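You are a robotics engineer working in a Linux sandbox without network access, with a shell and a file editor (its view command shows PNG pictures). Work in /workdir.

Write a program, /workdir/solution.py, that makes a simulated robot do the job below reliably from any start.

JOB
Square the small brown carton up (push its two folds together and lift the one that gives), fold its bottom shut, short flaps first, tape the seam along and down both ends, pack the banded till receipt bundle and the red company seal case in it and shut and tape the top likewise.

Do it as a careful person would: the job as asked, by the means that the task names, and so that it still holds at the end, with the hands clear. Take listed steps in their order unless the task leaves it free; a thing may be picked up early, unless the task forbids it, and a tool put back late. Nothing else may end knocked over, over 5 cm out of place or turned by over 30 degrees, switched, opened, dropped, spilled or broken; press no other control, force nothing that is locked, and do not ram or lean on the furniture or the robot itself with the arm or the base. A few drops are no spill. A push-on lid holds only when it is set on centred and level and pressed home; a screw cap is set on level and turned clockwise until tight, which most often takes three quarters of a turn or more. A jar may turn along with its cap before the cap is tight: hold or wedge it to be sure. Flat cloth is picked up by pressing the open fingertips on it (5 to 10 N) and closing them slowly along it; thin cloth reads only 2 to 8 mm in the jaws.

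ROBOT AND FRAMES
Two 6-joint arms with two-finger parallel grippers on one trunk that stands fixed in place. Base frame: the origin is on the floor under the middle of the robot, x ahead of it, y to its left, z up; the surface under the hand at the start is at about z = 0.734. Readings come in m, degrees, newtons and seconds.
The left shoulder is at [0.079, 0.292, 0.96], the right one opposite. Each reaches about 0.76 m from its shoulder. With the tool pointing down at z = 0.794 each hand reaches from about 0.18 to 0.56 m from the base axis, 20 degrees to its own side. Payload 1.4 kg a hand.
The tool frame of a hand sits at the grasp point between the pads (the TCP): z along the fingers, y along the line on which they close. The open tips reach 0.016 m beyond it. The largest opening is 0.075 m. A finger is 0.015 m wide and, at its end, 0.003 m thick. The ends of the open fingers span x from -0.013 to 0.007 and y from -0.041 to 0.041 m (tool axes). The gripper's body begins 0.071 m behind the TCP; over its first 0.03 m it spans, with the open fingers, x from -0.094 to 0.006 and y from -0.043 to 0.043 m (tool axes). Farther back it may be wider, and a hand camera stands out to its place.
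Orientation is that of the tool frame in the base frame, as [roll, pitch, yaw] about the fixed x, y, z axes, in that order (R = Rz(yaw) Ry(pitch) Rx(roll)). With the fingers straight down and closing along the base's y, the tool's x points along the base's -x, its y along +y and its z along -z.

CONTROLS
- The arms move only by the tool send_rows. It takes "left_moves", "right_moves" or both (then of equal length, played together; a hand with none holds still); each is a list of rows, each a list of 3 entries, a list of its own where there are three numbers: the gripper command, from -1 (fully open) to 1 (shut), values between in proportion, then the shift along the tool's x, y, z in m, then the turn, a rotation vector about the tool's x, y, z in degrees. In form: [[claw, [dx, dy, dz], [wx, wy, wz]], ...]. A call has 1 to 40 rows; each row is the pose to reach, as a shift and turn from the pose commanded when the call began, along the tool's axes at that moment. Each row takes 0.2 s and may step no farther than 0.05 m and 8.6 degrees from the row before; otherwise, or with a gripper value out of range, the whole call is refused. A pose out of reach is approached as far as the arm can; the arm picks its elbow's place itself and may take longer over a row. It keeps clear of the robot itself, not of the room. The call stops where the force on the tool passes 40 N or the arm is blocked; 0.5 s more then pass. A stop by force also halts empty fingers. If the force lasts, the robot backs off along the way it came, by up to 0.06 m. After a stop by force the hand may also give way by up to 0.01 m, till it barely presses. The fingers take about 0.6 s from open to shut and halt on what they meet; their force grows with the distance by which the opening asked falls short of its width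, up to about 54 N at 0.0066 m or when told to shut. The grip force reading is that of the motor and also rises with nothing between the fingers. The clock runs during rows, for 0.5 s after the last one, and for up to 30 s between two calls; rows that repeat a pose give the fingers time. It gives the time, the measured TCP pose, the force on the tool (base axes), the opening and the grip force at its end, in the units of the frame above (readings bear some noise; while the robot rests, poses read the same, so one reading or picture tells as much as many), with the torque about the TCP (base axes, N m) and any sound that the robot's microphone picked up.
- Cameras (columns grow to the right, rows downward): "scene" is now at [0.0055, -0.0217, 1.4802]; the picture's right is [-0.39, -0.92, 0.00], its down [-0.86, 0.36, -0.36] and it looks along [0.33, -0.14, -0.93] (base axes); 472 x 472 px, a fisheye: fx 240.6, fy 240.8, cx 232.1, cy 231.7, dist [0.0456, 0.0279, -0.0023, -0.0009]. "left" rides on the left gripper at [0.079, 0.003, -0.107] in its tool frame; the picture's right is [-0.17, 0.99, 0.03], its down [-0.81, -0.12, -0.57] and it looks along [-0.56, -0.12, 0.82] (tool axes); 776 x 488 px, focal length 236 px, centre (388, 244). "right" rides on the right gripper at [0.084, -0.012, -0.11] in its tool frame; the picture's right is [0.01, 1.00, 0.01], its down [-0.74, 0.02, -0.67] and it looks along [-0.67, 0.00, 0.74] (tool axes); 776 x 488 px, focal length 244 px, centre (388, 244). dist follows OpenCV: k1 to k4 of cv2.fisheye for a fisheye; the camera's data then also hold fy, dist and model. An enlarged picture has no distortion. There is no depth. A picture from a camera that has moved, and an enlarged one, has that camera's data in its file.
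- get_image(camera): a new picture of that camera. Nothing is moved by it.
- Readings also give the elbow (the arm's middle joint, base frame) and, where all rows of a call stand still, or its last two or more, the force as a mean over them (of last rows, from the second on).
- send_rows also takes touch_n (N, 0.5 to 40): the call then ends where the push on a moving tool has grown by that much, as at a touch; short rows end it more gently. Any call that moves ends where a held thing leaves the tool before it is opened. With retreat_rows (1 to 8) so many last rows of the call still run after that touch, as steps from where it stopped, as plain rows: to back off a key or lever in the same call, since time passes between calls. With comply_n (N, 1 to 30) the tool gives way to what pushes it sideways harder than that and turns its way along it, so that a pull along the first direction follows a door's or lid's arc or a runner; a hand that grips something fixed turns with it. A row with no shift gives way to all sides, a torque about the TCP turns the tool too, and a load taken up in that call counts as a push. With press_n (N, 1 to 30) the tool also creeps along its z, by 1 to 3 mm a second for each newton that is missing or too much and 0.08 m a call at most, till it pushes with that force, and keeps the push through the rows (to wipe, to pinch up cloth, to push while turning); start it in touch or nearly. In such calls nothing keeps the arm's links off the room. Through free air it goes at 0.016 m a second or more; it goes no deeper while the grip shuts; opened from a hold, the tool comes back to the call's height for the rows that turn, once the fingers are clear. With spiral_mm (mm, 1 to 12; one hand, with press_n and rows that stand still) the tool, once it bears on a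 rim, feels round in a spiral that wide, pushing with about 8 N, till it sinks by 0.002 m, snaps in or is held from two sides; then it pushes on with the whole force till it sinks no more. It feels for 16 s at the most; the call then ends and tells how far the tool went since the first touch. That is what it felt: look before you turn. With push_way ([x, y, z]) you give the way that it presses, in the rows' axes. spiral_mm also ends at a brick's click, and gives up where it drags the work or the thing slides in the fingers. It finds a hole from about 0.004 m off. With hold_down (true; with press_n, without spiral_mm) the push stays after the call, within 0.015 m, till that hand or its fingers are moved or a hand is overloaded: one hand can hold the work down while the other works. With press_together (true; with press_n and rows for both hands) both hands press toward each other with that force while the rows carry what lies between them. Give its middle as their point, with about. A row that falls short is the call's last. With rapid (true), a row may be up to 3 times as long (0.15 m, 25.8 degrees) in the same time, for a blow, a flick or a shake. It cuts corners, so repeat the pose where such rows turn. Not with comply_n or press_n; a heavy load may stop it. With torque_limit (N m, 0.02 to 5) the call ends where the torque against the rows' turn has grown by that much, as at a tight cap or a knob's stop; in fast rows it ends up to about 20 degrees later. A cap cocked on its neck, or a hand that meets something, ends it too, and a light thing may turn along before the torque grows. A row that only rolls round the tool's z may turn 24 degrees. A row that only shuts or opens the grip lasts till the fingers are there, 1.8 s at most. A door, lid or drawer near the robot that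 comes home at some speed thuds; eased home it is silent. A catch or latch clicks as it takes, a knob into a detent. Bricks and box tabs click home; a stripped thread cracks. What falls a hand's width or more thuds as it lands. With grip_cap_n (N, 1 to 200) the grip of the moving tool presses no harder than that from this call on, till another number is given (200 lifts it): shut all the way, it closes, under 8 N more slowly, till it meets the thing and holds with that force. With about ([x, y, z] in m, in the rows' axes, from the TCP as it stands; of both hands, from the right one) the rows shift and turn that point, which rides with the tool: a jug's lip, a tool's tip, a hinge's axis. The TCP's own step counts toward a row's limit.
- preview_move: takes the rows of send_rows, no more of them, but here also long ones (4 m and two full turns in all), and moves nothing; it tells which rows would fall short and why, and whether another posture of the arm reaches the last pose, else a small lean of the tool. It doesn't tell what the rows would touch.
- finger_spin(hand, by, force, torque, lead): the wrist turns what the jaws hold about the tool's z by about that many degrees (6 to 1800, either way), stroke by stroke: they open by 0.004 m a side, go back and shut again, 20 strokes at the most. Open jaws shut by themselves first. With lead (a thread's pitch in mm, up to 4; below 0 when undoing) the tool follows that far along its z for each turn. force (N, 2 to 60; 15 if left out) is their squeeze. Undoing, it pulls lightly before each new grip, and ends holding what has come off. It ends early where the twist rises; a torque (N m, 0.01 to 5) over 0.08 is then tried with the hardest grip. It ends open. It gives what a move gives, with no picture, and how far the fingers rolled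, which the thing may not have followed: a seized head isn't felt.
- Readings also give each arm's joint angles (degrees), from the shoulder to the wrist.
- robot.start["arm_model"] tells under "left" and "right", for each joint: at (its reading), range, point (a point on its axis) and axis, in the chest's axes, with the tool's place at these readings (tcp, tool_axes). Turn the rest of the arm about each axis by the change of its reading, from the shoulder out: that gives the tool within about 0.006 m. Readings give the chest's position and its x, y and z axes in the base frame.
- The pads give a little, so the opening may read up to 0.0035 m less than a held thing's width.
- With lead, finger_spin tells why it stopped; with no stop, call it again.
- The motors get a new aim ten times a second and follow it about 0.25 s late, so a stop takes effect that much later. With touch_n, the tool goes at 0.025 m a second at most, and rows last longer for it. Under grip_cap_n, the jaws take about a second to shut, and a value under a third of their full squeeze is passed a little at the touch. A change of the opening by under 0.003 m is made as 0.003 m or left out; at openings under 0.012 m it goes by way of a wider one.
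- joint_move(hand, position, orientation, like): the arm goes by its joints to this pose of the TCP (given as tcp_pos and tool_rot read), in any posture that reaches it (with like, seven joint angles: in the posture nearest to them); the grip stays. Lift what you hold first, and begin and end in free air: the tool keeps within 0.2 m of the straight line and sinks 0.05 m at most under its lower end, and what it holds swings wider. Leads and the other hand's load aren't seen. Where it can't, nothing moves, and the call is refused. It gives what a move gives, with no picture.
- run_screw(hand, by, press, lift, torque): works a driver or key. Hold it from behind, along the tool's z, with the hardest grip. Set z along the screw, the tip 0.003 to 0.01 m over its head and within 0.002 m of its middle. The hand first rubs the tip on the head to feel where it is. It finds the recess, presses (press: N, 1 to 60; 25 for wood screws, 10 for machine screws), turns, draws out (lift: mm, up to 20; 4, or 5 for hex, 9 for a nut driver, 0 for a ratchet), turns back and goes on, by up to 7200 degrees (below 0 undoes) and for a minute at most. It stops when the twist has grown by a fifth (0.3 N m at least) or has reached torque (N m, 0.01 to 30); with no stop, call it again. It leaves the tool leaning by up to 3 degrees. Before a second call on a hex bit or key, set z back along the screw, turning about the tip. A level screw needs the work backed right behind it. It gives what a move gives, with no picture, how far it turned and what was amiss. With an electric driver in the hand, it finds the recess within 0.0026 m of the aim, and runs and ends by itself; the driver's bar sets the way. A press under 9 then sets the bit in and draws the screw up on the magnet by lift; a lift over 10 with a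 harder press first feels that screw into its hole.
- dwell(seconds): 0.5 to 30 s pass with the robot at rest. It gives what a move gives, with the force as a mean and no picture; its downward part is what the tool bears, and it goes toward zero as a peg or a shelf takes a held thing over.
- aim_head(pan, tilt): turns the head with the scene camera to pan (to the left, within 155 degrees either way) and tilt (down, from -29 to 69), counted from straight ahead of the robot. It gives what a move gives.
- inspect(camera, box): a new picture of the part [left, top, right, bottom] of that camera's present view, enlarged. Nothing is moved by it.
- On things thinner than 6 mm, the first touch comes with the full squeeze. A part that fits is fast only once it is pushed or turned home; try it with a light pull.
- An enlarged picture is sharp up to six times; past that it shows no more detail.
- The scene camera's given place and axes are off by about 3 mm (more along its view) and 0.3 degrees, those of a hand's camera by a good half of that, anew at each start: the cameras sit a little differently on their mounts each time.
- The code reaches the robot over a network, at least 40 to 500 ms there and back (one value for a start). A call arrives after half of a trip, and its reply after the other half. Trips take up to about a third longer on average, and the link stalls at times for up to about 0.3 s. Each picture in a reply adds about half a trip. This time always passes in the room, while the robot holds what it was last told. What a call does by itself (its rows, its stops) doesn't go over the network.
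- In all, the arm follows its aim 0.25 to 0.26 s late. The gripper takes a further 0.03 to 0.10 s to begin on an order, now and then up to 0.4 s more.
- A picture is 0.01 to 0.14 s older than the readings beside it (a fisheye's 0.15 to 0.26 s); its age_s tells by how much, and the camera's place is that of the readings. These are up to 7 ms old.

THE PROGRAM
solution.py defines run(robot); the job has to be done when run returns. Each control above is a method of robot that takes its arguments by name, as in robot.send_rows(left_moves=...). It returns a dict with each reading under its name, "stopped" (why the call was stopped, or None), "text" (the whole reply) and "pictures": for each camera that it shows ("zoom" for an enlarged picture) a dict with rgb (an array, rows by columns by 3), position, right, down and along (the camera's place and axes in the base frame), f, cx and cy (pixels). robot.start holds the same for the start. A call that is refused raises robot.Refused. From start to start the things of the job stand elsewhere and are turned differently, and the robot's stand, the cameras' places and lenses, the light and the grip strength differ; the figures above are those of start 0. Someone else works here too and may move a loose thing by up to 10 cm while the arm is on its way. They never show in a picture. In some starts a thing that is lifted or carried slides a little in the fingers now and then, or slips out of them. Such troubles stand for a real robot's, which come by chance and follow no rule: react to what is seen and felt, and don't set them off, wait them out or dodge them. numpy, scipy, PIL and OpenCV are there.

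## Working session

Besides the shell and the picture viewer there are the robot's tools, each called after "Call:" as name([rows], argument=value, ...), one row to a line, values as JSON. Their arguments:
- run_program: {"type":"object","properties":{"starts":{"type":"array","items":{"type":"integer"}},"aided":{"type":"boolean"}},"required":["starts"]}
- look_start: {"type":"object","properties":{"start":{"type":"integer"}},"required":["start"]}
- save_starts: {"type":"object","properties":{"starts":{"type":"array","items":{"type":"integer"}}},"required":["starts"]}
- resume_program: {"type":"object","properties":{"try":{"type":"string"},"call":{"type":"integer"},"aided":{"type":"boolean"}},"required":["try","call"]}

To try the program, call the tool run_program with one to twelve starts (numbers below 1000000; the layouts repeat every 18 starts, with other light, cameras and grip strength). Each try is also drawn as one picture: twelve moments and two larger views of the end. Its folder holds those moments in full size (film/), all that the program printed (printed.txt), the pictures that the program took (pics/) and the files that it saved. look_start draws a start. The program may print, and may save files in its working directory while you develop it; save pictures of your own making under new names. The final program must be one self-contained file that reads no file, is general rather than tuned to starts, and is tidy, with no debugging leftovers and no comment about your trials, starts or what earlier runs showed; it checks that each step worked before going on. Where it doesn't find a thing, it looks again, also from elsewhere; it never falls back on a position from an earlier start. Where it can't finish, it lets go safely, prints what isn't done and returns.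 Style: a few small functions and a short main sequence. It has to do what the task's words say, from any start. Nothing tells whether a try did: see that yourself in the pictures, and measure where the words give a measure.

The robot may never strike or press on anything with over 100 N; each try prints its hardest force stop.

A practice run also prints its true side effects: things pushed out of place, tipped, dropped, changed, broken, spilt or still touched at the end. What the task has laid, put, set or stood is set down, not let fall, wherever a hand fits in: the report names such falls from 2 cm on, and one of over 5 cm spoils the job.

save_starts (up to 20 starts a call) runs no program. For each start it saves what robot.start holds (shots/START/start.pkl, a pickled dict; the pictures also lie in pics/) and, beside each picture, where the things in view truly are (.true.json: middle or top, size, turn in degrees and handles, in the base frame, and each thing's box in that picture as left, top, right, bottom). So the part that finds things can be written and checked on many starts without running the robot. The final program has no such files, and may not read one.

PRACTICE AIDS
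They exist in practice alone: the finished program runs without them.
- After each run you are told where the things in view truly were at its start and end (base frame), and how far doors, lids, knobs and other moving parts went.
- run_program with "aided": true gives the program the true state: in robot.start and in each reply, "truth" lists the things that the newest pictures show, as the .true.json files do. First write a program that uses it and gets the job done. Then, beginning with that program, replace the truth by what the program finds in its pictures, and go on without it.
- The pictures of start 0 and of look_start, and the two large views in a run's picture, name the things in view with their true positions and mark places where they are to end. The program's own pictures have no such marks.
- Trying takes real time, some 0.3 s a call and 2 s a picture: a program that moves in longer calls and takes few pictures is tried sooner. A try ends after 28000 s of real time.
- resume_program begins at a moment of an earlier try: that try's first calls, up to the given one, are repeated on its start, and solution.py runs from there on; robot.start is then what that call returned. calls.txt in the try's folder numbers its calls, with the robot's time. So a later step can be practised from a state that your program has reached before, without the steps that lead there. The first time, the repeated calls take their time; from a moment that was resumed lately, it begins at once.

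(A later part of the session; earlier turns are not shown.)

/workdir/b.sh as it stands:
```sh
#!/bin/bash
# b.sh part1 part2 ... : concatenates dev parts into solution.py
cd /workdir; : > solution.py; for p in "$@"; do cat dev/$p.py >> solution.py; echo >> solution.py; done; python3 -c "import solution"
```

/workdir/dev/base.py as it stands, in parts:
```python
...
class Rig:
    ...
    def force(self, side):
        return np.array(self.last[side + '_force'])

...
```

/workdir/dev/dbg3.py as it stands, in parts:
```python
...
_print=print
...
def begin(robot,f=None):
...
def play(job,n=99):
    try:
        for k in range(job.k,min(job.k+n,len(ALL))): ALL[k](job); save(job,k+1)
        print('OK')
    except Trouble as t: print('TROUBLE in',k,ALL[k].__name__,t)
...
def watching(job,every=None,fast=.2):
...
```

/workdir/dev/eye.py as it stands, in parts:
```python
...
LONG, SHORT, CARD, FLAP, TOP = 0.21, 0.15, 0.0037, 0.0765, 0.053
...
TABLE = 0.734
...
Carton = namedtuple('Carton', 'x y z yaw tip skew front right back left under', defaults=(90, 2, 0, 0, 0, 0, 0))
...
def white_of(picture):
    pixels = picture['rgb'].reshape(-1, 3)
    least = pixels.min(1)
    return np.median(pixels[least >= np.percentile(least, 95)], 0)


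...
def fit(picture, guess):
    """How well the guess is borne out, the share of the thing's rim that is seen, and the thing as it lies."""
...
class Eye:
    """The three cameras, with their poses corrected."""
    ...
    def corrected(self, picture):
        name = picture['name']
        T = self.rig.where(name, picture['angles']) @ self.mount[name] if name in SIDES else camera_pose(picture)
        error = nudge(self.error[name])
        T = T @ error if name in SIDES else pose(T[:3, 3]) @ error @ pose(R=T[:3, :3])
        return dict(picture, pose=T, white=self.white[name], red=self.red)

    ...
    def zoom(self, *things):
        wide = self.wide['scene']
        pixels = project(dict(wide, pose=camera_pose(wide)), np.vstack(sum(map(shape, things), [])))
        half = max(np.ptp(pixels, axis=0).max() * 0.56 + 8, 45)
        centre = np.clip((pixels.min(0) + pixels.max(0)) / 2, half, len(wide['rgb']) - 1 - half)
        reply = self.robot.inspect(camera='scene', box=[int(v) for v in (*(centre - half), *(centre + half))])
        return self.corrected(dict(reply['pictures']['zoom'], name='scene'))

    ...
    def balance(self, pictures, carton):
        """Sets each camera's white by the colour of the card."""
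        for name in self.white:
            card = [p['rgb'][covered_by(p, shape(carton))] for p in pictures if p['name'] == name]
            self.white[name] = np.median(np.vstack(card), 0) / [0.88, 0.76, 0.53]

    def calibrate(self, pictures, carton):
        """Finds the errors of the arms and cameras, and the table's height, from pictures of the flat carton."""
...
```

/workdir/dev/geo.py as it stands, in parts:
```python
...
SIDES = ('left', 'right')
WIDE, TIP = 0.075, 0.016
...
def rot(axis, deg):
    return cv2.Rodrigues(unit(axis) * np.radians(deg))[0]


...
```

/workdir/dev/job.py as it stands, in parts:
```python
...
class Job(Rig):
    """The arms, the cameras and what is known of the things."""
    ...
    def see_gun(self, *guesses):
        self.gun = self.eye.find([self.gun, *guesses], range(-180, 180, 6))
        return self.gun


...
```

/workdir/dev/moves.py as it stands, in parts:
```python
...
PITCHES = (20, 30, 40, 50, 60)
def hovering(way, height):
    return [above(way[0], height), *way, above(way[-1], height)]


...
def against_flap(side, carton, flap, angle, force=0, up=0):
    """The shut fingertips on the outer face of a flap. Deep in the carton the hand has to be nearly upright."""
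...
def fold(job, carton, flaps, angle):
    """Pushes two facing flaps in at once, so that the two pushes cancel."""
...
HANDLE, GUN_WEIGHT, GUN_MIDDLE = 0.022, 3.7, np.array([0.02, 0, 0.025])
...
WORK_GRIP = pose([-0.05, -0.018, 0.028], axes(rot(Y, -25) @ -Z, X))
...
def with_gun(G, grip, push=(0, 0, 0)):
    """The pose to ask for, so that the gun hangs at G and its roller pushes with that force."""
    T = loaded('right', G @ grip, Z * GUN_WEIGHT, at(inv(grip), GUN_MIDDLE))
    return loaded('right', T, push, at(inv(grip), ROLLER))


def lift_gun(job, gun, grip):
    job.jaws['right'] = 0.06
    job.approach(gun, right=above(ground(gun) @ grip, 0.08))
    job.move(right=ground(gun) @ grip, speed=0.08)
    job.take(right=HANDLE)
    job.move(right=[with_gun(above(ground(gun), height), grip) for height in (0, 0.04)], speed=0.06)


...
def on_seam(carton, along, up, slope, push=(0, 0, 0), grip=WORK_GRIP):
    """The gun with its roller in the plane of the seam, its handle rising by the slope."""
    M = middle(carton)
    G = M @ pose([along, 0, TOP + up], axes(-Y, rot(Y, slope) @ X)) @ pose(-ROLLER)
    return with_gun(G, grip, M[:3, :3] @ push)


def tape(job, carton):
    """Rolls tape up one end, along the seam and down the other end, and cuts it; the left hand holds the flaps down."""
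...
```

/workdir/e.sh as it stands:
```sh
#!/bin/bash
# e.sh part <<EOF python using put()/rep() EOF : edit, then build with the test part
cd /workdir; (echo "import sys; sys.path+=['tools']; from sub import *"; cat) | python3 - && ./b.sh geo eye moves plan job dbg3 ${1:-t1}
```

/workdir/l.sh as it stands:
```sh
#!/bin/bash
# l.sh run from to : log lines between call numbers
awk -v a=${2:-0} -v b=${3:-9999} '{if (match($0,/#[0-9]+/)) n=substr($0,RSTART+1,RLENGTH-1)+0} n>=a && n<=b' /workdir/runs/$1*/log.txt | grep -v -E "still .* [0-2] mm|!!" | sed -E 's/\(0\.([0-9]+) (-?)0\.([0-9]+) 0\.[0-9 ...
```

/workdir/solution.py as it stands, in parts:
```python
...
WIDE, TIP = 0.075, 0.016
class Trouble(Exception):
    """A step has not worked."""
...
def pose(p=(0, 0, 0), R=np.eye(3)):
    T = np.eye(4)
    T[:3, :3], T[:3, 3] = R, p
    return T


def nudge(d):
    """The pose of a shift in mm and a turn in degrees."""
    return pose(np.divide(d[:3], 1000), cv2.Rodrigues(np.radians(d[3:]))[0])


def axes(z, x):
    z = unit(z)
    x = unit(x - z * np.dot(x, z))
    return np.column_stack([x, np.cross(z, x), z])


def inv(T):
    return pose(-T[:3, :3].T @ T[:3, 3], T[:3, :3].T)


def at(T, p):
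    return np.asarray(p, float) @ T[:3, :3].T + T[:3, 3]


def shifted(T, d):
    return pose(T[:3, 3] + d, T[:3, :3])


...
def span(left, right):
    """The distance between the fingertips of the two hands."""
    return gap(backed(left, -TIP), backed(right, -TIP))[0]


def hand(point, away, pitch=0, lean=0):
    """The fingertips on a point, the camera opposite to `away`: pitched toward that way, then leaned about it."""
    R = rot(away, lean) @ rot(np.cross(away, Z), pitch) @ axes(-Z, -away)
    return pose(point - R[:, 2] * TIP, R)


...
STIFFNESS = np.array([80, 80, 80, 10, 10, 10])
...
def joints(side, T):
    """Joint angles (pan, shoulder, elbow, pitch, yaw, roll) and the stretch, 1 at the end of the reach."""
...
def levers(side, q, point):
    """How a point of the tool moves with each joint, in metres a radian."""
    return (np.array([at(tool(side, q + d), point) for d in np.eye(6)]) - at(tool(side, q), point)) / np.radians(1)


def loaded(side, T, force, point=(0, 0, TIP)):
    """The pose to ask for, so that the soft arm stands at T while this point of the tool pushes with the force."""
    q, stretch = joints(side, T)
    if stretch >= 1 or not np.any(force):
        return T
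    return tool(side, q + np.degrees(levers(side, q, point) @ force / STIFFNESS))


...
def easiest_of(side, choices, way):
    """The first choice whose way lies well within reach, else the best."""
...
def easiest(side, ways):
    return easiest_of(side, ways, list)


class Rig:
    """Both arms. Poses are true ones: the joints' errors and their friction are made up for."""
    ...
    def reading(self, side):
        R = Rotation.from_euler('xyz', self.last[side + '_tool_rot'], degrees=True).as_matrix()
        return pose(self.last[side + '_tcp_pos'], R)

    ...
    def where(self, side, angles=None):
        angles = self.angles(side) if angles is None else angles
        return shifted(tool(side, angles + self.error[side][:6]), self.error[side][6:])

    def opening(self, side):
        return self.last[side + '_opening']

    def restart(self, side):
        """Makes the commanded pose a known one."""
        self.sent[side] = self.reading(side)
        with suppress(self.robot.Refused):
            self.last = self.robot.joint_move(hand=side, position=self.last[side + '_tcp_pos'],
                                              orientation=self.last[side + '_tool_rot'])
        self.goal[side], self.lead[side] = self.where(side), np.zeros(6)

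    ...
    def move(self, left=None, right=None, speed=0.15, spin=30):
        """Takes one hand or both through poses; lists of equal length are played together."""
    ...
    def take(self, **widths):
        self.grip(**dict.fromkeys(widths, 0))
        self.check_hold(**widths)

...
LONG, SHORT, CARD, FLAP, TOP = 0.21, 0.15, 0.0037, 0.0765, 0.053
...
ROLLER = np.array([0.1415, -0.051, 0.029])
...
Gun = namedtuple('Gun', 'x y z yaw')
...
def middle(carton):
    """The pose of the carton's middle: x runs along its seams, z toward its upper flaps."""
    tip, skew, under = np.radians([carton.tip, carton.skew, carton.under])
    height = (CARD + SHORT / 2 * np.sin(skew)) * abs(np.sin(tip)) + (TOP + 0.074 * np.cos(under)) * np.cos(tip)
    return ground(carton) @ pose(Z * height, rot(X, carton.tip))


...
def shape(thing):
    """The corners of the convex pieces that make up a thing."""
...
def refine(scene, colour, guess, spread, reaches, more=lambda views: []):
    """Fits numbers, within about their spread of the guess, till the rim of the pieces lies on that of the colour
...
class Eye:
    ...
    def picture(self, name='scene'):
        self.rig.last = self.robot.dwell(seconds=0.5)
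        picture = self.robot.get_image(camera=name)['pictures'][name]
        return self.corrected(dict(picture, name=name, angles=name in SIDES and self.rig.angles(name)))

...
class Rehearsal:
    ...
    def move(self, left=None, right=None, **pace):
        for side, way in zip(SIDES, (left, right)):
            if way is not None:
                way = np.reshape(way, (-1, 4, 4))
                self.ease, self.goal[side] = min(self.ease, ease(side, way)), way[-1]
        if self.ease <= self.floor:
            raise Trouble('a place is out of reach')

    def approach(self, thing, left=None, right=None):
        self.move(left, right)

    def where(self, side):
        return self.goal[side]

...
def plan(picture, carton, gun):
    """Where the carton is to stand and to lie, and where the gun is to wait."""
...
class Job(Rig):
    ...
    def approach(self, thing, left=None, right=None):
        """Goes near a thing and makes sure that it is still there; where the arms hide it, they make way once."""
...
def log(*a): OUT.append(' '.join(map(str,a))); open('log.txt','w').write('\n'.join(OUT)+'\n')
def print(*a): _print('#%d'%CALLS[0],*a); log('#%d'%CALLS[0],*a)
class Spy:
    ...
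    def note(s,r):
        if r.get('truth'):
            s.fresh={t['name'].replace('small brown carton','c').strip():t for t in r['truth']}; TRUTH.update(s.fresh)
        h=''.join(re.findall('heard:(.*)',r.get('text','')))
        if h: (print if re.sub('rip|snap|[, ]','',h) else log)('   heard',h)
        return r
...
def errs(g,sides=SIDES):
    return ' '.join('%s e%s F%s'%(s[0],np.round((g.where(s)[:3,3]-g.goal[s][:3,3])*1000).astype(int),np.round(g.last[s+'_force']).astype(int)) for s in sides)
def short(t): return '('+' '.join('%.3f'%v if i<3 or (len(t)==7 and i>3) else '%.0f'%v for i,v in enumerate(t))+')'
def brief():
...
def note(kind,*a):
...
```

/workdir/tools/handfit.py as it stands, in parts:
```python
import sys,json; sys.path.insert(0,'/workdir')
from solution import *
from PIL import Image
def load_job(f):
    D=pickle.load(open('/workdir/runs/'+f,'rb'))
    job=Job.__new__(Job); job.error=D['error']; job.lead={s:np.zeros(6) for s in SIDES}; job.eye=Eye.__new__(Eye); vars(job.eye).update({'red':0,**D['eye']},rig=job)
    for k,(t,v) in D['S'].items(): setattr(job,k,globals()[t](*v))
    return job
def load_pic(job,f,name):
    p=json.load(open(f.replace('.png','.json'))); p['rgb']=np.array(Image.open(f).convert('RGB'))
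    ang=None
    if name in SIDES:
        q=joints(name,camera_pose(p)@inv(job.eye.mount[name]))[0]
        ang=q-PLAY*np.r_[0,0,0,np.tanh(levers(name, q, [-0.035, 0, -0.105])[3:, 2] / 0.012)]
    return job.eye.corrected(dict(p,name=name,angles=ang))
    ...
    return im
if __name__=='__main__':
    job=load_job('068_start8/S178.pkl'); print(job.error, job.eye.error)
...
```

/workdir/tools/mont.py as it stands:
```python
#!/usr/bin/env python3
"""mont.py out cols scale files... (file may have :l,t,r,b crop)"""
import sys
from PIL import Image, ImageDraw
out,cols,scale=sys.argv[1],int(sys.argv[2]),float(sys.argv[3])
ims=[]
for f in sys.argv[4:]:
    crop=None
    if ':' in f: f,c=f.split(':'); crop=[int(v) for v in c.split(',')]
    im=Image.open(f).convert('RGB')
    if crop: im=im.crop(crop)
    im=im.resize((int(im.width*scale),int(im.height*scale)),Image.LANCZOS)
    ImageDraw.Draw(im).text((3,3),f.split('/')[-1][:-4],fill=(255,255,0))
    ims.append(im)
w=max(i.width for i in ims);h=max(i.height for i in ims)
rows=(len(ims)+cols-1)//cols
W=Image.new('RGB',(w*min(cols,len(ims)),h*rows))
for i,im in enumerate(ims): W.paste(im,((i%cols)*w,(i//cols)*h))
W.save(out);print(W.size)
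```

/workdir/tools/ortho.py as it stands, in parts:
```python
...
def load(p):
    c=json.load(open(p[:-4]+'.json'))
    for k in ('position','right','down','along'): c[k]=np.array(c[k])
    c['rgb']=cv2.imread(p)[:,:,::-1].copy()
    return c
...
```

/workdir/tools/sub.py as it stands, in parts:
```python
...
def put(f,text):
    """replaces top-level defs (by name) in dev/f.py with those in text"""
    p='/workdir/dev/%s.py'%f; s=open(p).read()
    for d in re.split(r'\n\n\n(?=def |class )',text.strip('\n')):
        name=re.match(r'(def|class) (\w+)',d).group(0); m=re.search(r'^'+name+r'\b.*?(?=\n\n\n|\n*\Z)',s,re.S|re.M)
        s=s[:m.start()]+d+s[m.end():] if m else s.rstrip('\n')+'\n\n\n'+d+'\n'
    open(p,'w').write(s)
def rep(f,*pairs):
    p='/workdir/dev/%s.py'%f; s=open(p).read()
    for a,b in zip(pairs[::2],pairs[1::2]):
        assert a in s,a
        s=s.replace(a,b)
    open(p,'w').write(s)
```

View /tmp/m.png

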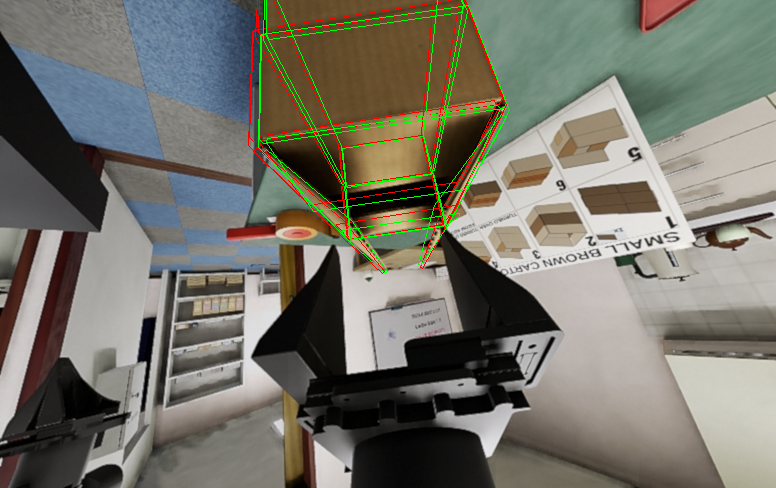

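```bash
cd /workdir && ls runs/*/D.pkl; cat tools/cal9.py | head -60; cat > tools/cal10.py <<'E'
import sys; sys.path[:0]=['/workdir','/workdir/tools']
from handfit import *
def setup(f):
    D=pickle.load(open(f,'rb'))
    job=Job.__new__(Job); job.error={s:np.zeros(9) for s in SIDES}; job.eye=e=Eye.__new__(Eye); e.rig=job; e.wide=D['wide']; e.mount=D['mount']; e.white={n:white_of(p) for n,p in e.wide.items()}; e.error={n:np.zeros(6) for n in e.wide}; e.red=0
    T=D['truth']; return job,D,T
if __name__=='__main__':
  for f in sorted(glob.glob('runs/*/D.pkl')):
    try:
        job,D,T=setup(f); c=T['c']; mid=np.array(c['centre'])+rot(Z,c['yaw'])@X*.075
        P=[job.eye.corrected(p) for p in D['pics']]
        true=Carton(mid[0],mid[1],mid[2]-CARD/2,c['yaw'])
        job.eye.balance(P,true); P=[job.eye.corrected(p) for p in D['pics']]
        h=fit(P[0],true)[2]
        got,sh=job.eye.calibrate(P,fit(P[0],true._replace(z=TABLE))[2])
        _print(f,len(P),c.get('size'),'head@true z',(np.subtract(h,true)[:4]*[1e3,1e3,1e3,1]).round(1),'cal',(np.subtract(got,true)[:4]*[1e3,1e3,1e3,1]).round(1),job.eye.error['scene'].round(2))
    except Exception as e: _print(f,repr(e))
E
sed -i 's/^from solution import \*/from solution import *\nfrom solution import _print/' tools/handfit.py; sed -i 's/^from handfit import \*/from handfit import *\nfrom solution import _print/' tools/cal10.py; python3 tools/cal10.py
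```

```text
runs/047_start0/D.pkl
runs/047_start12/D.pkl
runs/047_start19/D.pkl
runs/047_start2/D.pkl
runs/048_start10/D.pkl
runs/048_start12/D.pkl
runs/053_start0/D.pkl
runs/068_start12/D.pkl
runs/068_start4/D.pkl
runs/068_start8/D.pkl
import sys; sys.path+=['tools']
import cal8
from cal8 import *
sp[28:52]=np.tile([5,5,4]+[0]*9,2)+.001
kf,xf=solve(names,10)
rng=np.random.default_rng(0); Q={s:[] for s in SIDES}
for s in SIDES:
    while len(Q[s])<60:
        T=pose(rng.uniform([.33,-.25,.76],[.52,0,.97]),axes([*rng.uniform(-.7,.7,2),-1],rot(Z,rng.uniform(0,360))@X))
        if margin(s,T)>8: Q[s].append(joints(s,T)[0])
def tips(i,k,x):
    o=[]; mount=S[i][1][0][-1]; H=pose(mount[:3,3])@nudge(x[52:])@pose(R=mount[:3,:3])
    for j,s in enumerate(SIDES):
        for q in Q[s]:
            y=x[4+12*j:16+12*j]; w=x[28+12*j:40+12*j]; a=np.radians([q[1],q[1]+q[2]-BEND,q[1:4].sum(),q[4],q[5]]); si,co=np.sin(a),np.cos(a)
            z=y[:6]+[0,k[1]*si[0],k[2]*si[1],k[3]*si[2]+k[5]*co[4]*co[2]+k[14]*np.tanh(10*si[2]),k[4]*si[3]*co[2]+k[5]*si[4]*co[2]+k[12]*np.tanh(10*si[3]*co[2]),k[13]*si[4]*si[2]]
            o.append(at(inv(lying(S[i][0]+[*x[:3]/1000,x[3]],2)),tool(s,q+z)[:3,3]+w[:3]/1000))
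    return np.array(o)*1000
def cmp(k,x):
    d=[np.linalg.norm(tips(i,k,x[i])-tips(i,kf,xf[i]),axis=1) for i in range(len(S))]; print('   rms',np.array([np.sqrt((a**2).mean()) for a in d]),'max',np.array([a.max() for a in d]))
cmp(*solve([],10,dict(half=.5,b1=.17))); cmp(*solve([],10,dict(half=.5)))
for i in range(len(S)): S[i]=(S[i][0],S[i][1],S[i][2][:2],S[i][3])
cmp(*solve([],10,dict(half=.5,b1=.17))); cmp(*solve([],10,dict(half=.5)))
runs/047_start0/D.pkl KeyError('angles')
runs/047_start12/D.pkl KeyError('angles')
runs/047_start19/D.pkl KeyError('angles')
runs/047_start2/D.pkl KeyError('angles')
runs/048_start10/D.pkl KeyError('angles')
runs/048_start12/D.pkl KeyError('angles')
runs/053_start0/D.pkl 17 [0.21, 0.101, 0.004] head@true z [ 0.1  4.1  0.  -0.4] cal [-3.4  1.  -1.5 -0.4] [-0.56 -1.18 -0.77 -0.1   0.19 -0.06]
runs/068_start12/D.pkl 17 [0.21, 0.101, 0.004] head@true z [ 2.9 -1.9  0.  -0.2] cal [-4.9  0.  -1.5 -0.2] [-1.25  0.52 -1.67  0.08  0.38  0.04]
runs/068_start4/D.pkl 17 [0.21, 0.101, 0.004] head@true z [ 0.6 -5.8  0.  -0.7] cal [-5.6 -5.3  2.2 -0.4] [ 0.65 -0.56 -2.86 -0.01  0.31  0.03]
runs/068_start8/D.pkl 17 [0.21, 0.101, 0.004] head@true z [-0.1  0.6  0.  -0.9] cal [-7.7  0.4  1.6 -0.6] [-0.54 -0.25 -0.99 -0.07  0.33  0.02]
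```

```bash
cd /workdir && for s in 4 12; do ./l.sh 068_start$s 172 260 | head -32; echo; done
```

```text
 #173 see 0.77 (430 -125 -46 0 87 -1 90 18 87 0) | 
 #182 see 0.75 (428 -124 -46 0 87 18 90 18 87 0) | FBF=17
 tips [-16. 24. 61.] [-23. -21. 57.] aim [-18. 27. 53.]
=== #188 t=495 6 tape_seam
 #189 see 0.85 (394 -661 19) | ([0.401, -0.659, 0.769], 19.0, 0)
 #190 see 0.71 (427 -126 -46 0 87 44 90 51 88 0) | FBF=42
#207 use_gun: stopped in row 21 (left hand): the force on the tool passed its limit at 40 N (the readings are from after the stop); the commanded pose is now the measured
 #216 see 0.74 (457 -090 -51 0 88 43 90 42 88 0) | 
 lane [-0.03 -0.01 -0. -0.14 -0.17 -0.24 -0.16 -0.06 -0.06 -0.09 -0.03 -0.05 -0.04 -0.04 -0.03 -0.04 -0.05 -0.1 -0.04 -0.09 -0.17 -0.26 -0.13]
 #218 see 0.61 (326 -659 18) | ([0.332, -0.658, 0.769], 18.0, 0)
 #229 see 0.85 (395 -659 21) | ([0.403, -0.657, 0.769], 20.0, 0)
 #230 see 0.74 (456 -090 -52 0 88 43 90 42 88 0) | 
#253 use_gun: stopped in row 10 (left hand): the held thing left the tool; the commanded pose is now the measured one
 #260 see 0.32 (547 -046 -43 0 123 42 90 44 87 0) | 

 #173 see 0.77 (427 -124 -46 0 86 -1 91 18 90 0) | 
 #182 see 0.77 (428 -122 -46 0 86 16 88 18 85 0) | FBF=17
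 tips [-13. 22. 64.] [-27. -22. 57.] aim [-17. 27. 53.]
=== #188 t=436 6 tape_seam
 #189 see 0.81 (439 -580 40) | ([0.446, -0.582, 0.765], 39.0, 0)
 #190 see 0.71 (425 -120 -47 0 86 41 86 41 85 0) | FBF=42
#218 use_gun: stopped in row 15 (left hand): the held thing left the tool; the commanded pose is now the measured one
 #225 see 0.27 (472 -086 -55 0 143 40 85 40 81 0) | 
 #228 see 0.85 (487 -036 -92 0 88 35 81 42 85 0) | 
 lane [ 0. 0. -0.04 -0.05 -0.16 -0.05 -0.09 -0.02 -0.01 -0.01 -0.01 -0.01 -0.02 -0.01 -0.01 -0.01 -0.02 -0.02 -0.02 -0.01 -0.01 -0.01 -0.15]
 #230 see 0.81 (376 -576 39) | ([0.382, -0.578, 0.765], 39.0, 0)
#234 carry_gun: the right hand does not hold what it should
 #241 see 0.81 (376 -576 40) | ([0.382, -0.578, 0.765], 40.0, 0)
#245 carry_gun: the right hand does not hold what it should
 #252 see 0.81 (376 -576 40) | ([0.382, -0.578, 0.765], 40.0, 0)
#256 carry_gun: the right hand does not hold what it should
```

```bash
cd /workdir && cat > /tmp/a.py <<'E'
import sys; sys.path[:0]=['/workdir','/workdir/tools']
from cal10 import *
from solution import _print
def pnp(p,thing,side,mount,shift=np.zeros(3)):
    T0=shifted(p['pose']@inv(mount),shift)
    def scene(x):
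        N=nudge(x); return [dict(p,pose=pose(T0[:3,3]+N[:3,3],N[:3,:3]@T0[:3,:3])@mount)],shape(thing)
    return refine(scene,brown,np.zeros(6),np.array([8,8,8,2,2,2.]),(20,12,8,6,5,5))
if __name__=='__main__':
  job=load_job('068_start8/S178.pkl'); p=load_pic(job,'runs/070_start8/pics/224_left.png','left')
  _print(p['angles'].round())
  _print('across',*pnp(p,Carton(0.435,-0.120,0.7334,-46,0,87,40,89,40,89,0),'left',job.eye.mount['left']))
  j,D,T=setup('runs/068_start8/D.pkl'); c=T['c']; mid=np.array(c['centre'])+rot(Z,c['yaw'])@X*.075; true=Carton(mid[0],mid[1],mid[2]-CARD/2,c['yaw']-.6); _print(true)
  for p in D['pics'][1:]:
    p=job.eye.corrected(p); x,sh=pnp(p,true,p['name'],job.eye.mount[p['name']],np.array([.0077,0,-.0016])); _print(p['name'],p['angles'].round(),x.round(1),round(sh,2))
E
cp /tmp/a.py tools/pnp2.py; python3 /tmp/a.py
```

```text
[-51.  20.  85.  34.   3.  -7.]
across [ 1.869  0.996  0.627  0.144 -0.137 -0.234] 0.6990740740740741
Carton(x=np.float64(0.5089763866749802), y=np.float64(-0.1768605814759156), z=np.float64(0.73315), yaw=-100.6, tip=90, skew=2, front=0, right=0, back=0, left=0, under=0)
left [ -51.   29.   89.   27.    4. -107.] [-2.7 -0.5  0.7  0.   0.1 -0.3] 0.9
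left [-40.  25. 142. -45. -14. -95.] [-0.7 -0.3 -0.7 -0.1 -0.2  0.4] 0.89
left [-18.  56.  61.  47. -55. -72.] [-0.5 -1.   0.5  0.3 -0.2  0.5] 0.94
left [-50.  24. 101.  20.   3. -22.] [-0.6 -0.1 -2.1 -0.2 -0.2  0. ] 0.98
left [-37.  40.  67.  50. -16.  18.] [-1.8 -2.   0.6  0.3 -0.5  0.4] 0.97
left [-67.  58.  59.  41.  40.  53.] [-0.2 -0.9  1.4  0.5 -0.   0.3] 0.89
left [-59.  22. 119.  -4.  23.  69.] [-1.  -1.7 -0.4  0.5 -0.5  0.1] 0.94
left [-34.  45.  58.  54. -17.  86.] [-1.9 -1.6  0.8  0.4 -0.2  0.1] 0.97
right [ -12.   28.   86.   64.   27. -103.] [-2.4  3.   0.1 -0.4 -0.2 -0.1] 0.98
right [ 30.   1. 154. -17. -21. -90.] [ 0.1 -0.  -0.8 -0.3 -0.3 -0.1] 0.92
right [ 60.  40.  93.  67. -52.  -6.] [ 0.3 -0.5 -1.4 -0.1 -0.1  0. ] 0.93
right [-21.  37.  82.  72.  43.  -2.] [-0.2  0.2 -2.7 -0.1 -0.2 -0.3] 0.87
right [ -1.   9. 128.  17.  24.  11.] [-0.7 -0.7  0.7  0.1 -0.  -0. ] 0.93
right [23. 26. 77. 70. -4. 52.] [-0.4 -1.7 -1.   0.4 -0.1  0.1] 0.93
right [ 45. -11. 148.   7. -30. 102.] [-0.5 -0.6  0.2 -0.1 -0.   0.2] 0.93
right [-22.  23. 105.  47.  47. 102.] [-1.7 -0.8 -3.5  0.3 -0.6 -0.3] 0.82
```

```bash
cd /workdir && cat tools/sub.py && ./e.sh all <<'E'
rep('geo',"""            for side in steps:
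                self.restart(side)""","""            for side in SIDES:
                self.restart(side)""")
put('moves','''def fold(job, carton, flaps, angle):
    """Pushes two facing flaps in at once, so that the two pushes cancel."""
    def hands(*how):
        return [against_flap(side, carton, flap, *how) for side, flap in zip(SIDES, flaps)]

    job.jaws.update(left=0, right=0)
    job.approach(carton, *hands(-10, 0, 0.07))
    job.move(*zip(hands(-10), hands(15)), speed=0.1)
    job.move(*zip(*map(hands, np.linspace(30, angle, 9), (3, 3, 3.5, 4, 4.5, 5, 5.5, 6.5, 8))), speed=0.05)
    note('tips', job, hands(angle), carton)
    left_over = abs(span(*map(job.where, SIDES)) - span(*hands(angle)))
    job.move(*zip(*map(hands, np.linspace(angle, 30, 6)), hands(10, 0, 0.07)), speed=0.1)
    job.require(left_over < 0.015, 'the flaps have not gone all the way')
''')
rep('geo','''    def check_hold(self, **widths):
        for side, width in widths.items():
            if not max(width - 0.009, 0.0005) < self.opening(side) < width + 0.008:
                raise Trouble(f'the {side} hand does not hold what it should')
''','''    def require(self, fact, otherwise):
        if not fact:
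            raise Trouble(otherwise)

    def check_hold(self, **widths):
        for side, width in widths.items():
            self.require(max(width - 0.009, 0.0005) < self.opening(side) < width + 0.008,
                         f'the {side} hand does not hold what it should')

    def overweight(self, side, aim, point):
        """The load on a point of the tool that accounts for how far it hangs below its aim."""
        give = levers(side, joints(side, aim)[0], point)[:, 2] ** 2 @ (1 / STIFFNESS)
        return (at(aim, point) - at(self.where(side), point))[2] / give
''')
rep('moves','HANDLE, GUN_WEIGHT, GUN_MIDDLE = 0.022, 3.7,','HANDLE, GUN_WEIGHT, GUN_MIDDLE = 0.022, 5,')
put('moves','''def with_gun(job, G, grip, push=(0, 0, 0)):
    """The pose to ask for, so that the gun hangs at G and its roller pushes with that force."""
    T = loaded('right', G @ grip, Z * job.gun_weight, at(inv(grip), GUN_MIDDLE))
    return loaded('right', T, push, at(inv(grip), ROLLER))
''')
put('moves','''def lift_gun(job, gun, grip):
    """Picks the gun up and weighs it."""
    job.jaws['right'] = 0.06
    job.approach(gun, right=above(ground(gun) @ grip, 0.08))
    job.move(right=ground(gun) @ grip, speed=0.08)
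    job.take(right=HANDLE)
    job.move(right=with_gun(job, ground(gun), grip), speed=0.06)
    for G in (above(ground(gun), height) for height in (0.03, 0.045)):
        job.move(right=with_gun(job, G, grip), speed=0.06)
        job.weigh_gun(G @ grip, at(inv(grip), GUN_MIDDLE))
''')
rep('geo','''
    def overweight(self, side, aim, point):
        """The load on a point of the tool that accounts for how far it hangs below its aim."""
        give = levers(side, joints(side, aim)[0], point)[:, 2] ** 2 @ (1 / STIFFNESS)
        return (at(aim, point) - at(self.where(side), point))[2] / give
''','')
rep('job','''    def see_carton(self''','''    def weigh_gun(self, aim, point):
        """Corrects the gun's weight by how far its middle, a point of the tool, hangs below its aim."""
        give = levers('right', joints('right', aim)[0], point)[:, 2] ** 2 @ (1 / STIFFNESS)
        self.gun_weight = np.clip(self.gun_weight + (at(aim, point) - at(self.where('right'), point))[2] / give, 2, 9)
        note('weight', self)

    def seen_from(self, side, thing):
        _, share, seen = fit(self.eye.picture(side), thing)
        note('hand', share, seen, thing)
        return seen if share > 0.4 else thing

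    def see_carton(self''')
rep('job',"self.eye = Eye(self)","self.eye, self.gun_weight = Eye(self), GUN_WEIGHT")
rep('moves',"job.swing(right=with_gun(above(ground(gun), 0.04), grip))","job.swing(right=with_gun(job, above(ground(gun), 0.04), grip))","[with_gun(ground(gun), grip), ground","[with_gun(job, ground(gun), grip), ground")
put('moves','''def on_seam(job, carton, along, up, slope, push=(0, 0, 0)):
    """The gun with its roller in the plane of the seam, its handle rising by the slope."""
    M = middle(carton)
    G = M @ pose([along, 0, TOP + up], axes(-Y, rot(Y, slope) @ X)) @ pose(-ROLLER)
    return with_gun(job, G, WORK_GRIP, M[:3, :3] @ push)


def hold_shut(job, carton):
    """Presses both long flaps down, with one finger of the left hand on each."""
    def across(state, pitch):
        return middle(state) @ hand([-0.06, 0, TOP], X, pitch)

    pitch = easiest_of('left', PITCHES[1:], lambda p: hovering([across(carton, p)], 0.09))
    job.jaws['left'] = WIDE
    job.approach(carton, left=above(across(carton, pitch), 0.09) @ pose(Y * 0.02))
    job.move(left=above(across(carton, pitch), 0.075), speed=0.04)
    down = across(job.seen_from('left', carton), pitch)
    job.move(left=[above(down, 0.065), down, loaded('left', down, -16 * Z)], speed=0.05)
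    seen = job.seen_from('left', carton._replace(front=75, back=75))
    job.require(min(seen.front, seen.back) > 70, 'a flap has stayed up')
''')
rep('moves',"[on_seam(carton, *station","[on_seam(job, carton, *station","""    before, across, _ = easiest('left', (hovering([middle(carton) @ hand([-0.06, 0, TOP], X, pitch)], 0.09)
                                         for pitch in PITCHES[1:]))
    job.jaws['left'] = WIDE
    ready = on_seam(carton, 0.15""","    ready = on_seam(job, carton, 0.15","""        job.approach(carton, before, ready)
        job.move(left=[across, loaded('left', across, -16 * Z)], speed=0.05)
""","""        hold_shut(job, carton)
        job.swing(right=ready)
""","job.move(left=above(across, 0.02))","job.move(left=above(job.where('left'), 0.02))")
rep('plan',"""    def __init__(self, floor):""","""    gun_weight = GUN_WEIGHT

    def __init__(self, floor):""","""    swing = move
""","""    def seen_from(self, side, thing):
        return thing

    swing = move
""")
rep('dbg3',"""    if kind=='lane'""","""    if kind=='weight': log('   weight %.1f'%a[0].gun_weight,errs(a[0],['right']))
    if kind=='hand': log(' #%d hand %.2f'%(CALLS[0],a[0]),short(a[1]),(at(inv(ground(a[2])),a[1][:3])*1000).round(),errs(JOB[0],['left']),brief())
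    if kind=='lane'""")
E
sed -n '/^def tape/,/^def pack/p' dev/moves.py; python3 -c "
from solution import *
print(hand([0,0,0],X,40)[:3,1])"
```

```text
import re
def put(f,text):
    """replaces top-level defs (by name) in dev/f.py with those in text"""
    p='/workdir/dev/%s.py'%f; s=open(p).read()
    for d in re.split(r'\n\n\n(?=def |class )',text.strip('\n')):
        name=re.match(r'(def|class) (\w+)',d).group(0); m=re.search(r'^'+name+r'\b.*?(?=\n\n\n|\n*\Z)',s,re.S|re.M)
        s=s[:m.start()]+d+s[m.end():] if m else s.rstrip('\n')+'\n\n\n'+d+'\n'
    open(p,'w').write(s)
def rep(f,*pairs):
    p='/workdir/dev/%s.py'%f; s=open(p).read()
    for a,b in zip(pairs[::2],pairs[1::2]):
        assert a in s,a
        s=s.replace(a,b)
    open(p,'w').write(s)
def tape(job, carton):
    """Rolls tape up one end, along the seam and down the other end, and cuts it; the left hand holds the flaps down."""
    def roll(*stations, push=(0, 0, 0), speed=0.03):
        job.move(right=[on_seam(job, carton, *station, push) for station in stations], speed=speed)

    beside = middle(carton) @ hand([-0.04, 0.058, TOP], rot(Z, -50) @ X, 60)
    ready = on_seam(job, carton, 0.15, 0.03, 75)
    aside = tool('right', joints('right', ready)[0] - [30, 0, 0, 0, 0, 0])
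    job.swing(right=aside)
    try:
        hold_shut(job, carton)
        job.swing(right=ready)
        roll((0.145, -0.052, 92), (0.119, -0.052, 92), speed=0.06)
        roll((0.119, -0.052, 92), (0.119, -0.014, 92), push=-4.5 * X)
        roll((0.122, -0.01, 92), (0.122, 0.016, 92), (0.105, 0.016, 90), speed=0.06)
        roll((0.105, 0.01, 90), (0.06, 0.01, 88), push=-5 * Z)
        job.move(left=above(job.where('left'), 0.02))
        job.jaws['left'] = 0.012
        job.move(left=[above(beside, 0.03), beside, loaded('left', beside, -16 * Z)], speed=0.06)
        roll((0, 0.01, 72), (-0.1, 0.01, 42), push=-5 * Z)
        roll((-0.105, 0.016, 38), (-0.128, 0.014, 30), (-0.128, -0.012, 30), (-0.119, -0.012, 32), speed=0.06)
        roll((-0.119, -0.012, 32), (-0.119, -0.032, 34), (-0.119, -0.05, 39), push=4.5 * X)
        roll((-0.119, -0.05, 60), push=3 * X)
        roll((-0.135, -0.045, 60), speed=0.1)
    finally:
        roller = at(job.where('right') @ inv(WORK_GRIP), ROLLER)
        job.move(right=[above(job.goal['right'], middle(carton)[2, 3] + TOP + 0.045 - roller[2]), ready], speed=0.1)
        job.move(left=[job.where('left'), backed(job.where('left'), 0.02), above(beside, 0.09)], speed=0.08)
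        job.swing(right=aside)


def pack(job, item, carton, floor):
#0 [0. 1. 0.]
```

```bash
cd /workdir && cat >> dev/dbg3.py <<'E'
LAGS=[]; _send=Rig.send
def _logged_send(s,aims):
    before={k:joints(k,s.reading(k))[0] for k in aims[0]}; _send(s,aims)
    for k in aims[0]: LAGS.append((CALLS[0],k,before[k],joints(k,s.sent[k])[0],joints(k,s.reading(k))[0],s.lead[k].copy(),[f.name for f in traceback.extract_stack()[-5:-1]],s.last[k+'_force'],s.opening(k),s.goal[k],s.where(k)))
    pickle.dump(LAGS,open('J.pkl','wb'))
Rig.send=_logged_send
E
./e.sh all </dev/null; cat > tools/replan.py <<'E'
import sys; sys.path[:0]=['/workdir','/workdir/tools']
import solution
from solution import *
from solution import _print
solution.note=lambda k,*a: _print('  place %.0f'%a[0][0],short(a[0][1][:4])) if k=='place' else None
for f in sys.argv[1:]:
    P=pickle.load(open(f,'rb')); t=time.time(); _print(f,short(P['carton'][:4]),short(P['gun'])); plan(P['p'],Carton(*P['carton']),Gun(*P['gun'])); _print('  %.0f s'%(time.time()-t))
E
python3 tools/replan.py runs/068*/P.pkl
```

```text
runs/068_start12/P.pkl (0.391 -0.075 0.735 -90) (0.375 -0.450 0.735 17)
  place 3 (0.430 -0.120 0.735 -46)
  place 3 (0.430 -0.100 0.735 -100)
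  place 10 (0.440 -0.580 0.735 40)
  60 s
runs/068_start4/P.pkl (0.378 -0.254 0.742 -82) (0.451 -0.561 0.742 -27)
  place 6 (0.390 -0.160 0.742 -49)
  place 1 (0.430 -0.220 0.742 -90)
  place 12 (0.400 -0.660 0.742 20)
  30 s
runs/068_start8/P.pkl (0.501 -0.177 0.735 -101) (0.553 -0.517 0.735 -2)
  place 3 (0.430 -0.120 0.735 -46)
  place 3 (0.430 -0.120 0.735 -100)
  place 11 (0.440 -0.580 0.735 30)
  32 s
```

```bash
cd /workdir && cat > dev/t1.py <<'E'
def run(robot): play(begin(robot,'068_start8/S178.pkl'),1)
E
./e.sh <<'E'
rep('dbg3',"job.k=D.get('k')","job.k=D.get('k'); job.gun_weight=D.get('w',GUN_WEIGHT)","dict(k=k,S=S,","dict(k=k,S=S,w=job.gun_weight,")
E
```

```text
(no output)
```

Call:
resume_program(try="068_start8", call=178, aided=true)

```text
start 8: the program ran to its end; ended at 828 s after 126 calls; force stops 0; side effects: none; picture: runs/071_start8/film.png
truly, at the start (base frame, m): small brown carton middle [0.522, -0.103, 0.735], turned -100.0 degrees; banded till receipt bundle middle [0.523, 0.275, 0.758], turned 1.0 degrees; small brown carton inside top [0.478, -0.095, 0.811], turned -100.0 degrees; red company seal case middle [0.507, 0.179, 0.751], turned -95.0 degrees; small brown carton right bottom flap middle [0.406, -0.265, 0.737], turned to -0.0 degrees (shut 90.0, open 0.0); small brown carton back bottom flap middle [0.407, -0.234, 0.744], turned to 0.0 degrees (shut 90.0, open 0.0); small brown carton back wall middle [0.495, -0.25, 0.744], turned to 178.0 degrees (shut 90.0, open 0.0); red tape gun middle [0.561, -0.521, 0.762], turned -3.0 degrees
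truly, at the end (base frame, m): small brown carton middle [0.409, -0.18, 0.859], turned -40.0 degrees; banded till receipt bundle middle [0.523, 0.275, 0.758], turned 1.0 degrees; small brown carton inside top [0.458, -0.121, 0.904], turned -40.0 degrees; red company seal case middle [0.507, 0.179, 0.751], turned -95.0 degrees; red tape gun middle [0.449, -0.58, 0.762], turned 30.0 degrees
truly, parts that move: small brown carton right bottom flap turns from 90 (shut) to 0 (open) degrees: -0 at the start, -0 to 90 on the way, 90 at the end; small brown carton back bottom flap turns from 90 (shut) to 0 (open) degrees: 0 at the start, 0 to 90.3 on the way, 90.3 at the end; small brown carton back wall turns from 90 (shut) to 0 (open) degrees: 178 at the start, 92.6 to 178 on the way, 92.6 at the end; small brown carton front bottom flap turns from 90 (shut) to 0 (open) degrees: 39.9 at the start, 39.9 to 90.3 on the way, 90.3 at the end; small brown carton right wall turns from 90 (shut) to 0 (open) degrees: 87.4 at the start, 87.4 to 87.4 on the way, 87.4 at the end; small brown carton right top flap turns from 90 (shut) to 0 (open) degrees: 0.9 at the start, 0.9 to 0.9 on the way, 0.9 at the end; small brown carton left bottom flap turns from 90 (shut) to 0 (open) degrees: 89.4 at the start, 89.4 to 90 on the way, 90 at the end; small brown carton left wall turns from 90 (shut) to 0 (open) degrees: 87.4 at the start, 87.4 to 87.4 on the way, 87.4 at the end
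#304 TROUBLE in 6 tape_seam 3 tries have failed
```

```bash
cd /workdir && ./l.sh 071
```

```text
 #182 see 0.90 (435 -582 29) | ([0.444, -0.587, 0.762], 29.0, 0)
 #183 see 0.92 (428 -121 -46 0 87 40 85 39 86 0) | FBF=40
 weight 5.1 r e[-12 1 -26] F[-1 1 -9]
 weight 5.1 r e[-12 1 -27] F[ 0 1 -10]
 #196 hand 0.77 (434 -121 -46 0 87 45 84 42 87 0) [4. 4. 0.] l e[ 0 1 -2] F[0 1 4] BBF=40 FBF=40 LBF=89 RBF=89 RW=87 [ 0.435 -0.12 0.859] y-46.0
 #199 hand 0.56 (420 -124 -54 0 89 75 83 75 86 0) [-3. -8. 0.] l e[ 51 -60 74] F[-1 -1 18] BBF=90 FBF=90 LBF=90 LW=87 RBF=90 [ 0.434 -0.121 0.86 ] y-46.0
 heard rip, rip
 heard rip, rip
 heard rip, rip, rip, rip, rip, rip
 heard rip, rip, rip
 heard rip
 heard rip
 heard rip
 heard snap
 #221 see 0.96 (441 -121 -43 0 87 82 86 86 90 0) | 
 lane [ 0.79 0.05 -0.02 0.56 0.59 0.63 0.65 0.68 0.71 0.74 0.73 0.76 0.78 0.81 0.83 0.82 0.89 0.89 0.89 0.92 0.92 0.93 0.91]
 #223 see 0.89 (433 -580 30) | ([0.442, -0.584, 0.762], 30.0, 0)
 #224 see 0.94 (441 -121 -43 0 87 80 85 85 90 0) | 
 weight 5.1 r e[-12 -1 -26] F[ 0 2 -9]
 weight 5.3 r e[-13 1 -27] F[ 0 1 -9]
 #237 hand 0.89 (446 -122 -43 0 87 89 84 90 90 0) [4. 3. 0.] l e[-1 1 -1] F[-1 2 2] BBF=90 BTF=5 FBF=90 LBF=90 RBF=90 RW=87 [ 0.449 -0.122 0.859] y-43.0
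 #240 hand 0.49 (451 -107 -39 0 72 80 89 76 94 0) [-2. 18. 0.] l e[ 46 -52 76] F[-2 1 19] BBF=90 BTF=5 FBF=90 LBF=90 RBF=90 RW=87 [ 0.449 -0.122 0.859] y-43.0
 heard rip, rip
 heard rip, rip
 heard rip, rip, rip, rip, rip
 heard rip, rip
 heard rip
 heard rip
 heard rip
 heard snap
 #262 see 0.93 (452 -123 -40 0 87 83 86 86 90 0) | 
 lane [ 0.76 0. -0.01 0.59 0.62 0.65 0.69 0.72 0.75 0.76 0.78 0.79 0.81 0.84 0.83 0.84 0.88 0.91 0.93 0.93 0.92 0.93 0.94]
 #264 see 0.89 (435 -577 30) | ([0.444, -0.582, 0.762], 30.0, 0)
 #265 see 0.95 (452 -123 -40 0 87 80 85 85 90 0) | 
 weight 5.2 r e[-12 0 -26] F[ 0 0 -8]
 weight 5.2 r e[-12 0 -26] F[-1 0 -8]
 #278 hand 0.90 (457 -124 -41 0 86 89 80 91 90 0) [5. 3. 0.] l e[0 0 1] F[0 1 4] BBF=90 BTF=9 FBF=90 LBF=90 RBF=90 RW=87 [ 0.46 -0.123 0.859] y-40.0
 #281 hand 0.53 (461 -111 -38 0 74 80 87 77 93 0) [-1. 15. 0.] l e[ 46 -52 77] F[-3 4 19] BBF=90 BTF=8 FBF=90 LBF=90 RBF=90 RW=87 [ 0.46 -0.123 0.859] y-40.0
 heard rip, rip
 heard rip
 heard rip, rip, rip
 heard snap
 heard rip
 heard snap
 #303 see 0.94 (453 -123 -40 0 87 80 85 85 90 0) | 
 lane [ 0.69 0.02 -0.02 0.6 0.63 0.66 0.68 0.73 0.74 0.74 0.77 0.81 0.82 0.83 0.84 0.85 0.87 0.91 0.94 0.96 0.95 0.94 0.94]
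#304 TROUBLE in 6 tape_seam 3 tries have failed
```

```bash
cd /workdir && ls -v runs/071*/pics/*.png | tr '\n' ' ' | sed 's#runs/071_start8/pics/##g'; cd runs/071*/pics; /workdir/tools/mont.py /tmp/m.png 3 0.7 $(ls -v *left.png | sed -n 2p) $(ls -v *zoom.png | sed -n '6p;$p')
```

```text
220_zoom.png 221_zoom.png 223_zoom.png 232_zoom.png 235_left.png 238_left.png 263_zoom.png 264_zoom.png 265_zoom.png 266_zoom.png 268_zoom.png 277_zoom.png 280_left.png 283_left.png 307_zoom.png 308_zoom.png 309_zoom.png 310_zoom.png 312_zoom.png 321_zoom.png 324_left.png 327_left.png 351_zoom.png 352_zoom.png (1629, 341)
```

View /tmp/m.png

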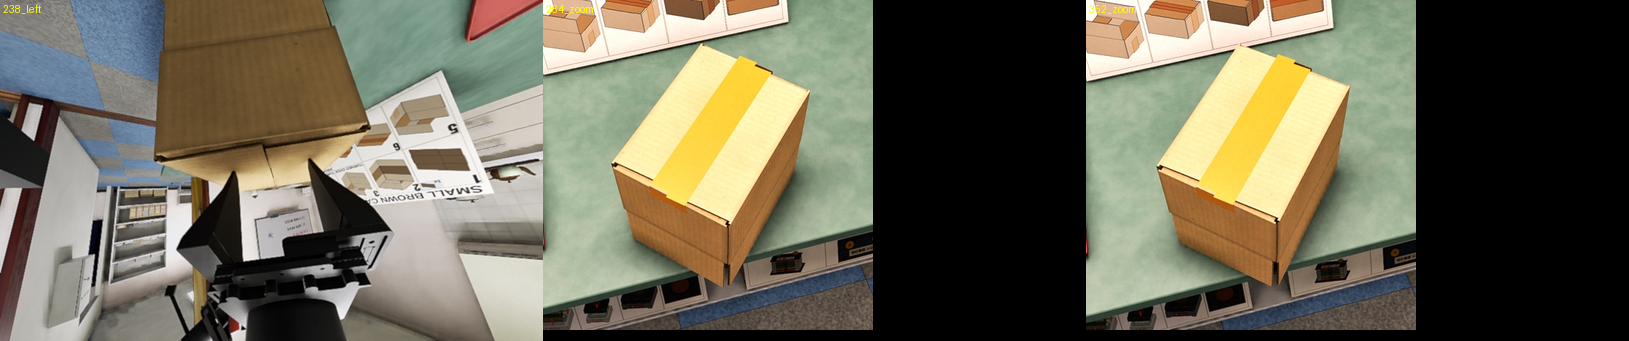

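```bash
cd /workdir && cat > dev/t1.py <<'E'
def watch(job,label='',sides=SIDES):
    job.eye.zoom(job.carton); M=inv(middle(job.carton)); T=job.robot.fresh
    G=M@job.where('right')@inv(WORK_GRIP)
    log('  #%d'%CALLS[0],'roller',((at(G,ROLLER)-Z*TOP)*1000).round(),'%.0f'%np.degrees(np.arctan2(-G[2,0],G[0,0])),'Fr',(M[:3,:3]@job.last['right_force']).round(),'tip',((at(M@job.where('left'),Z*TIP)-Z*TOP)*1000).round(),'Fl',(M[:3,:3]@job.last['left_force']).round(),re.sub(r'\w+=(90|87|89) ','',brief()))
def run(robot):
    job=begin(robot,'068_start8/S178.pkl'); c=job.see_carton(); job.see_gun(); lift_gun(job,job.gun,WORK_GRIP); watching(job,1,.09); tape(job,c)
E
./e.sh </dev/null
```

```text
(no output)
```

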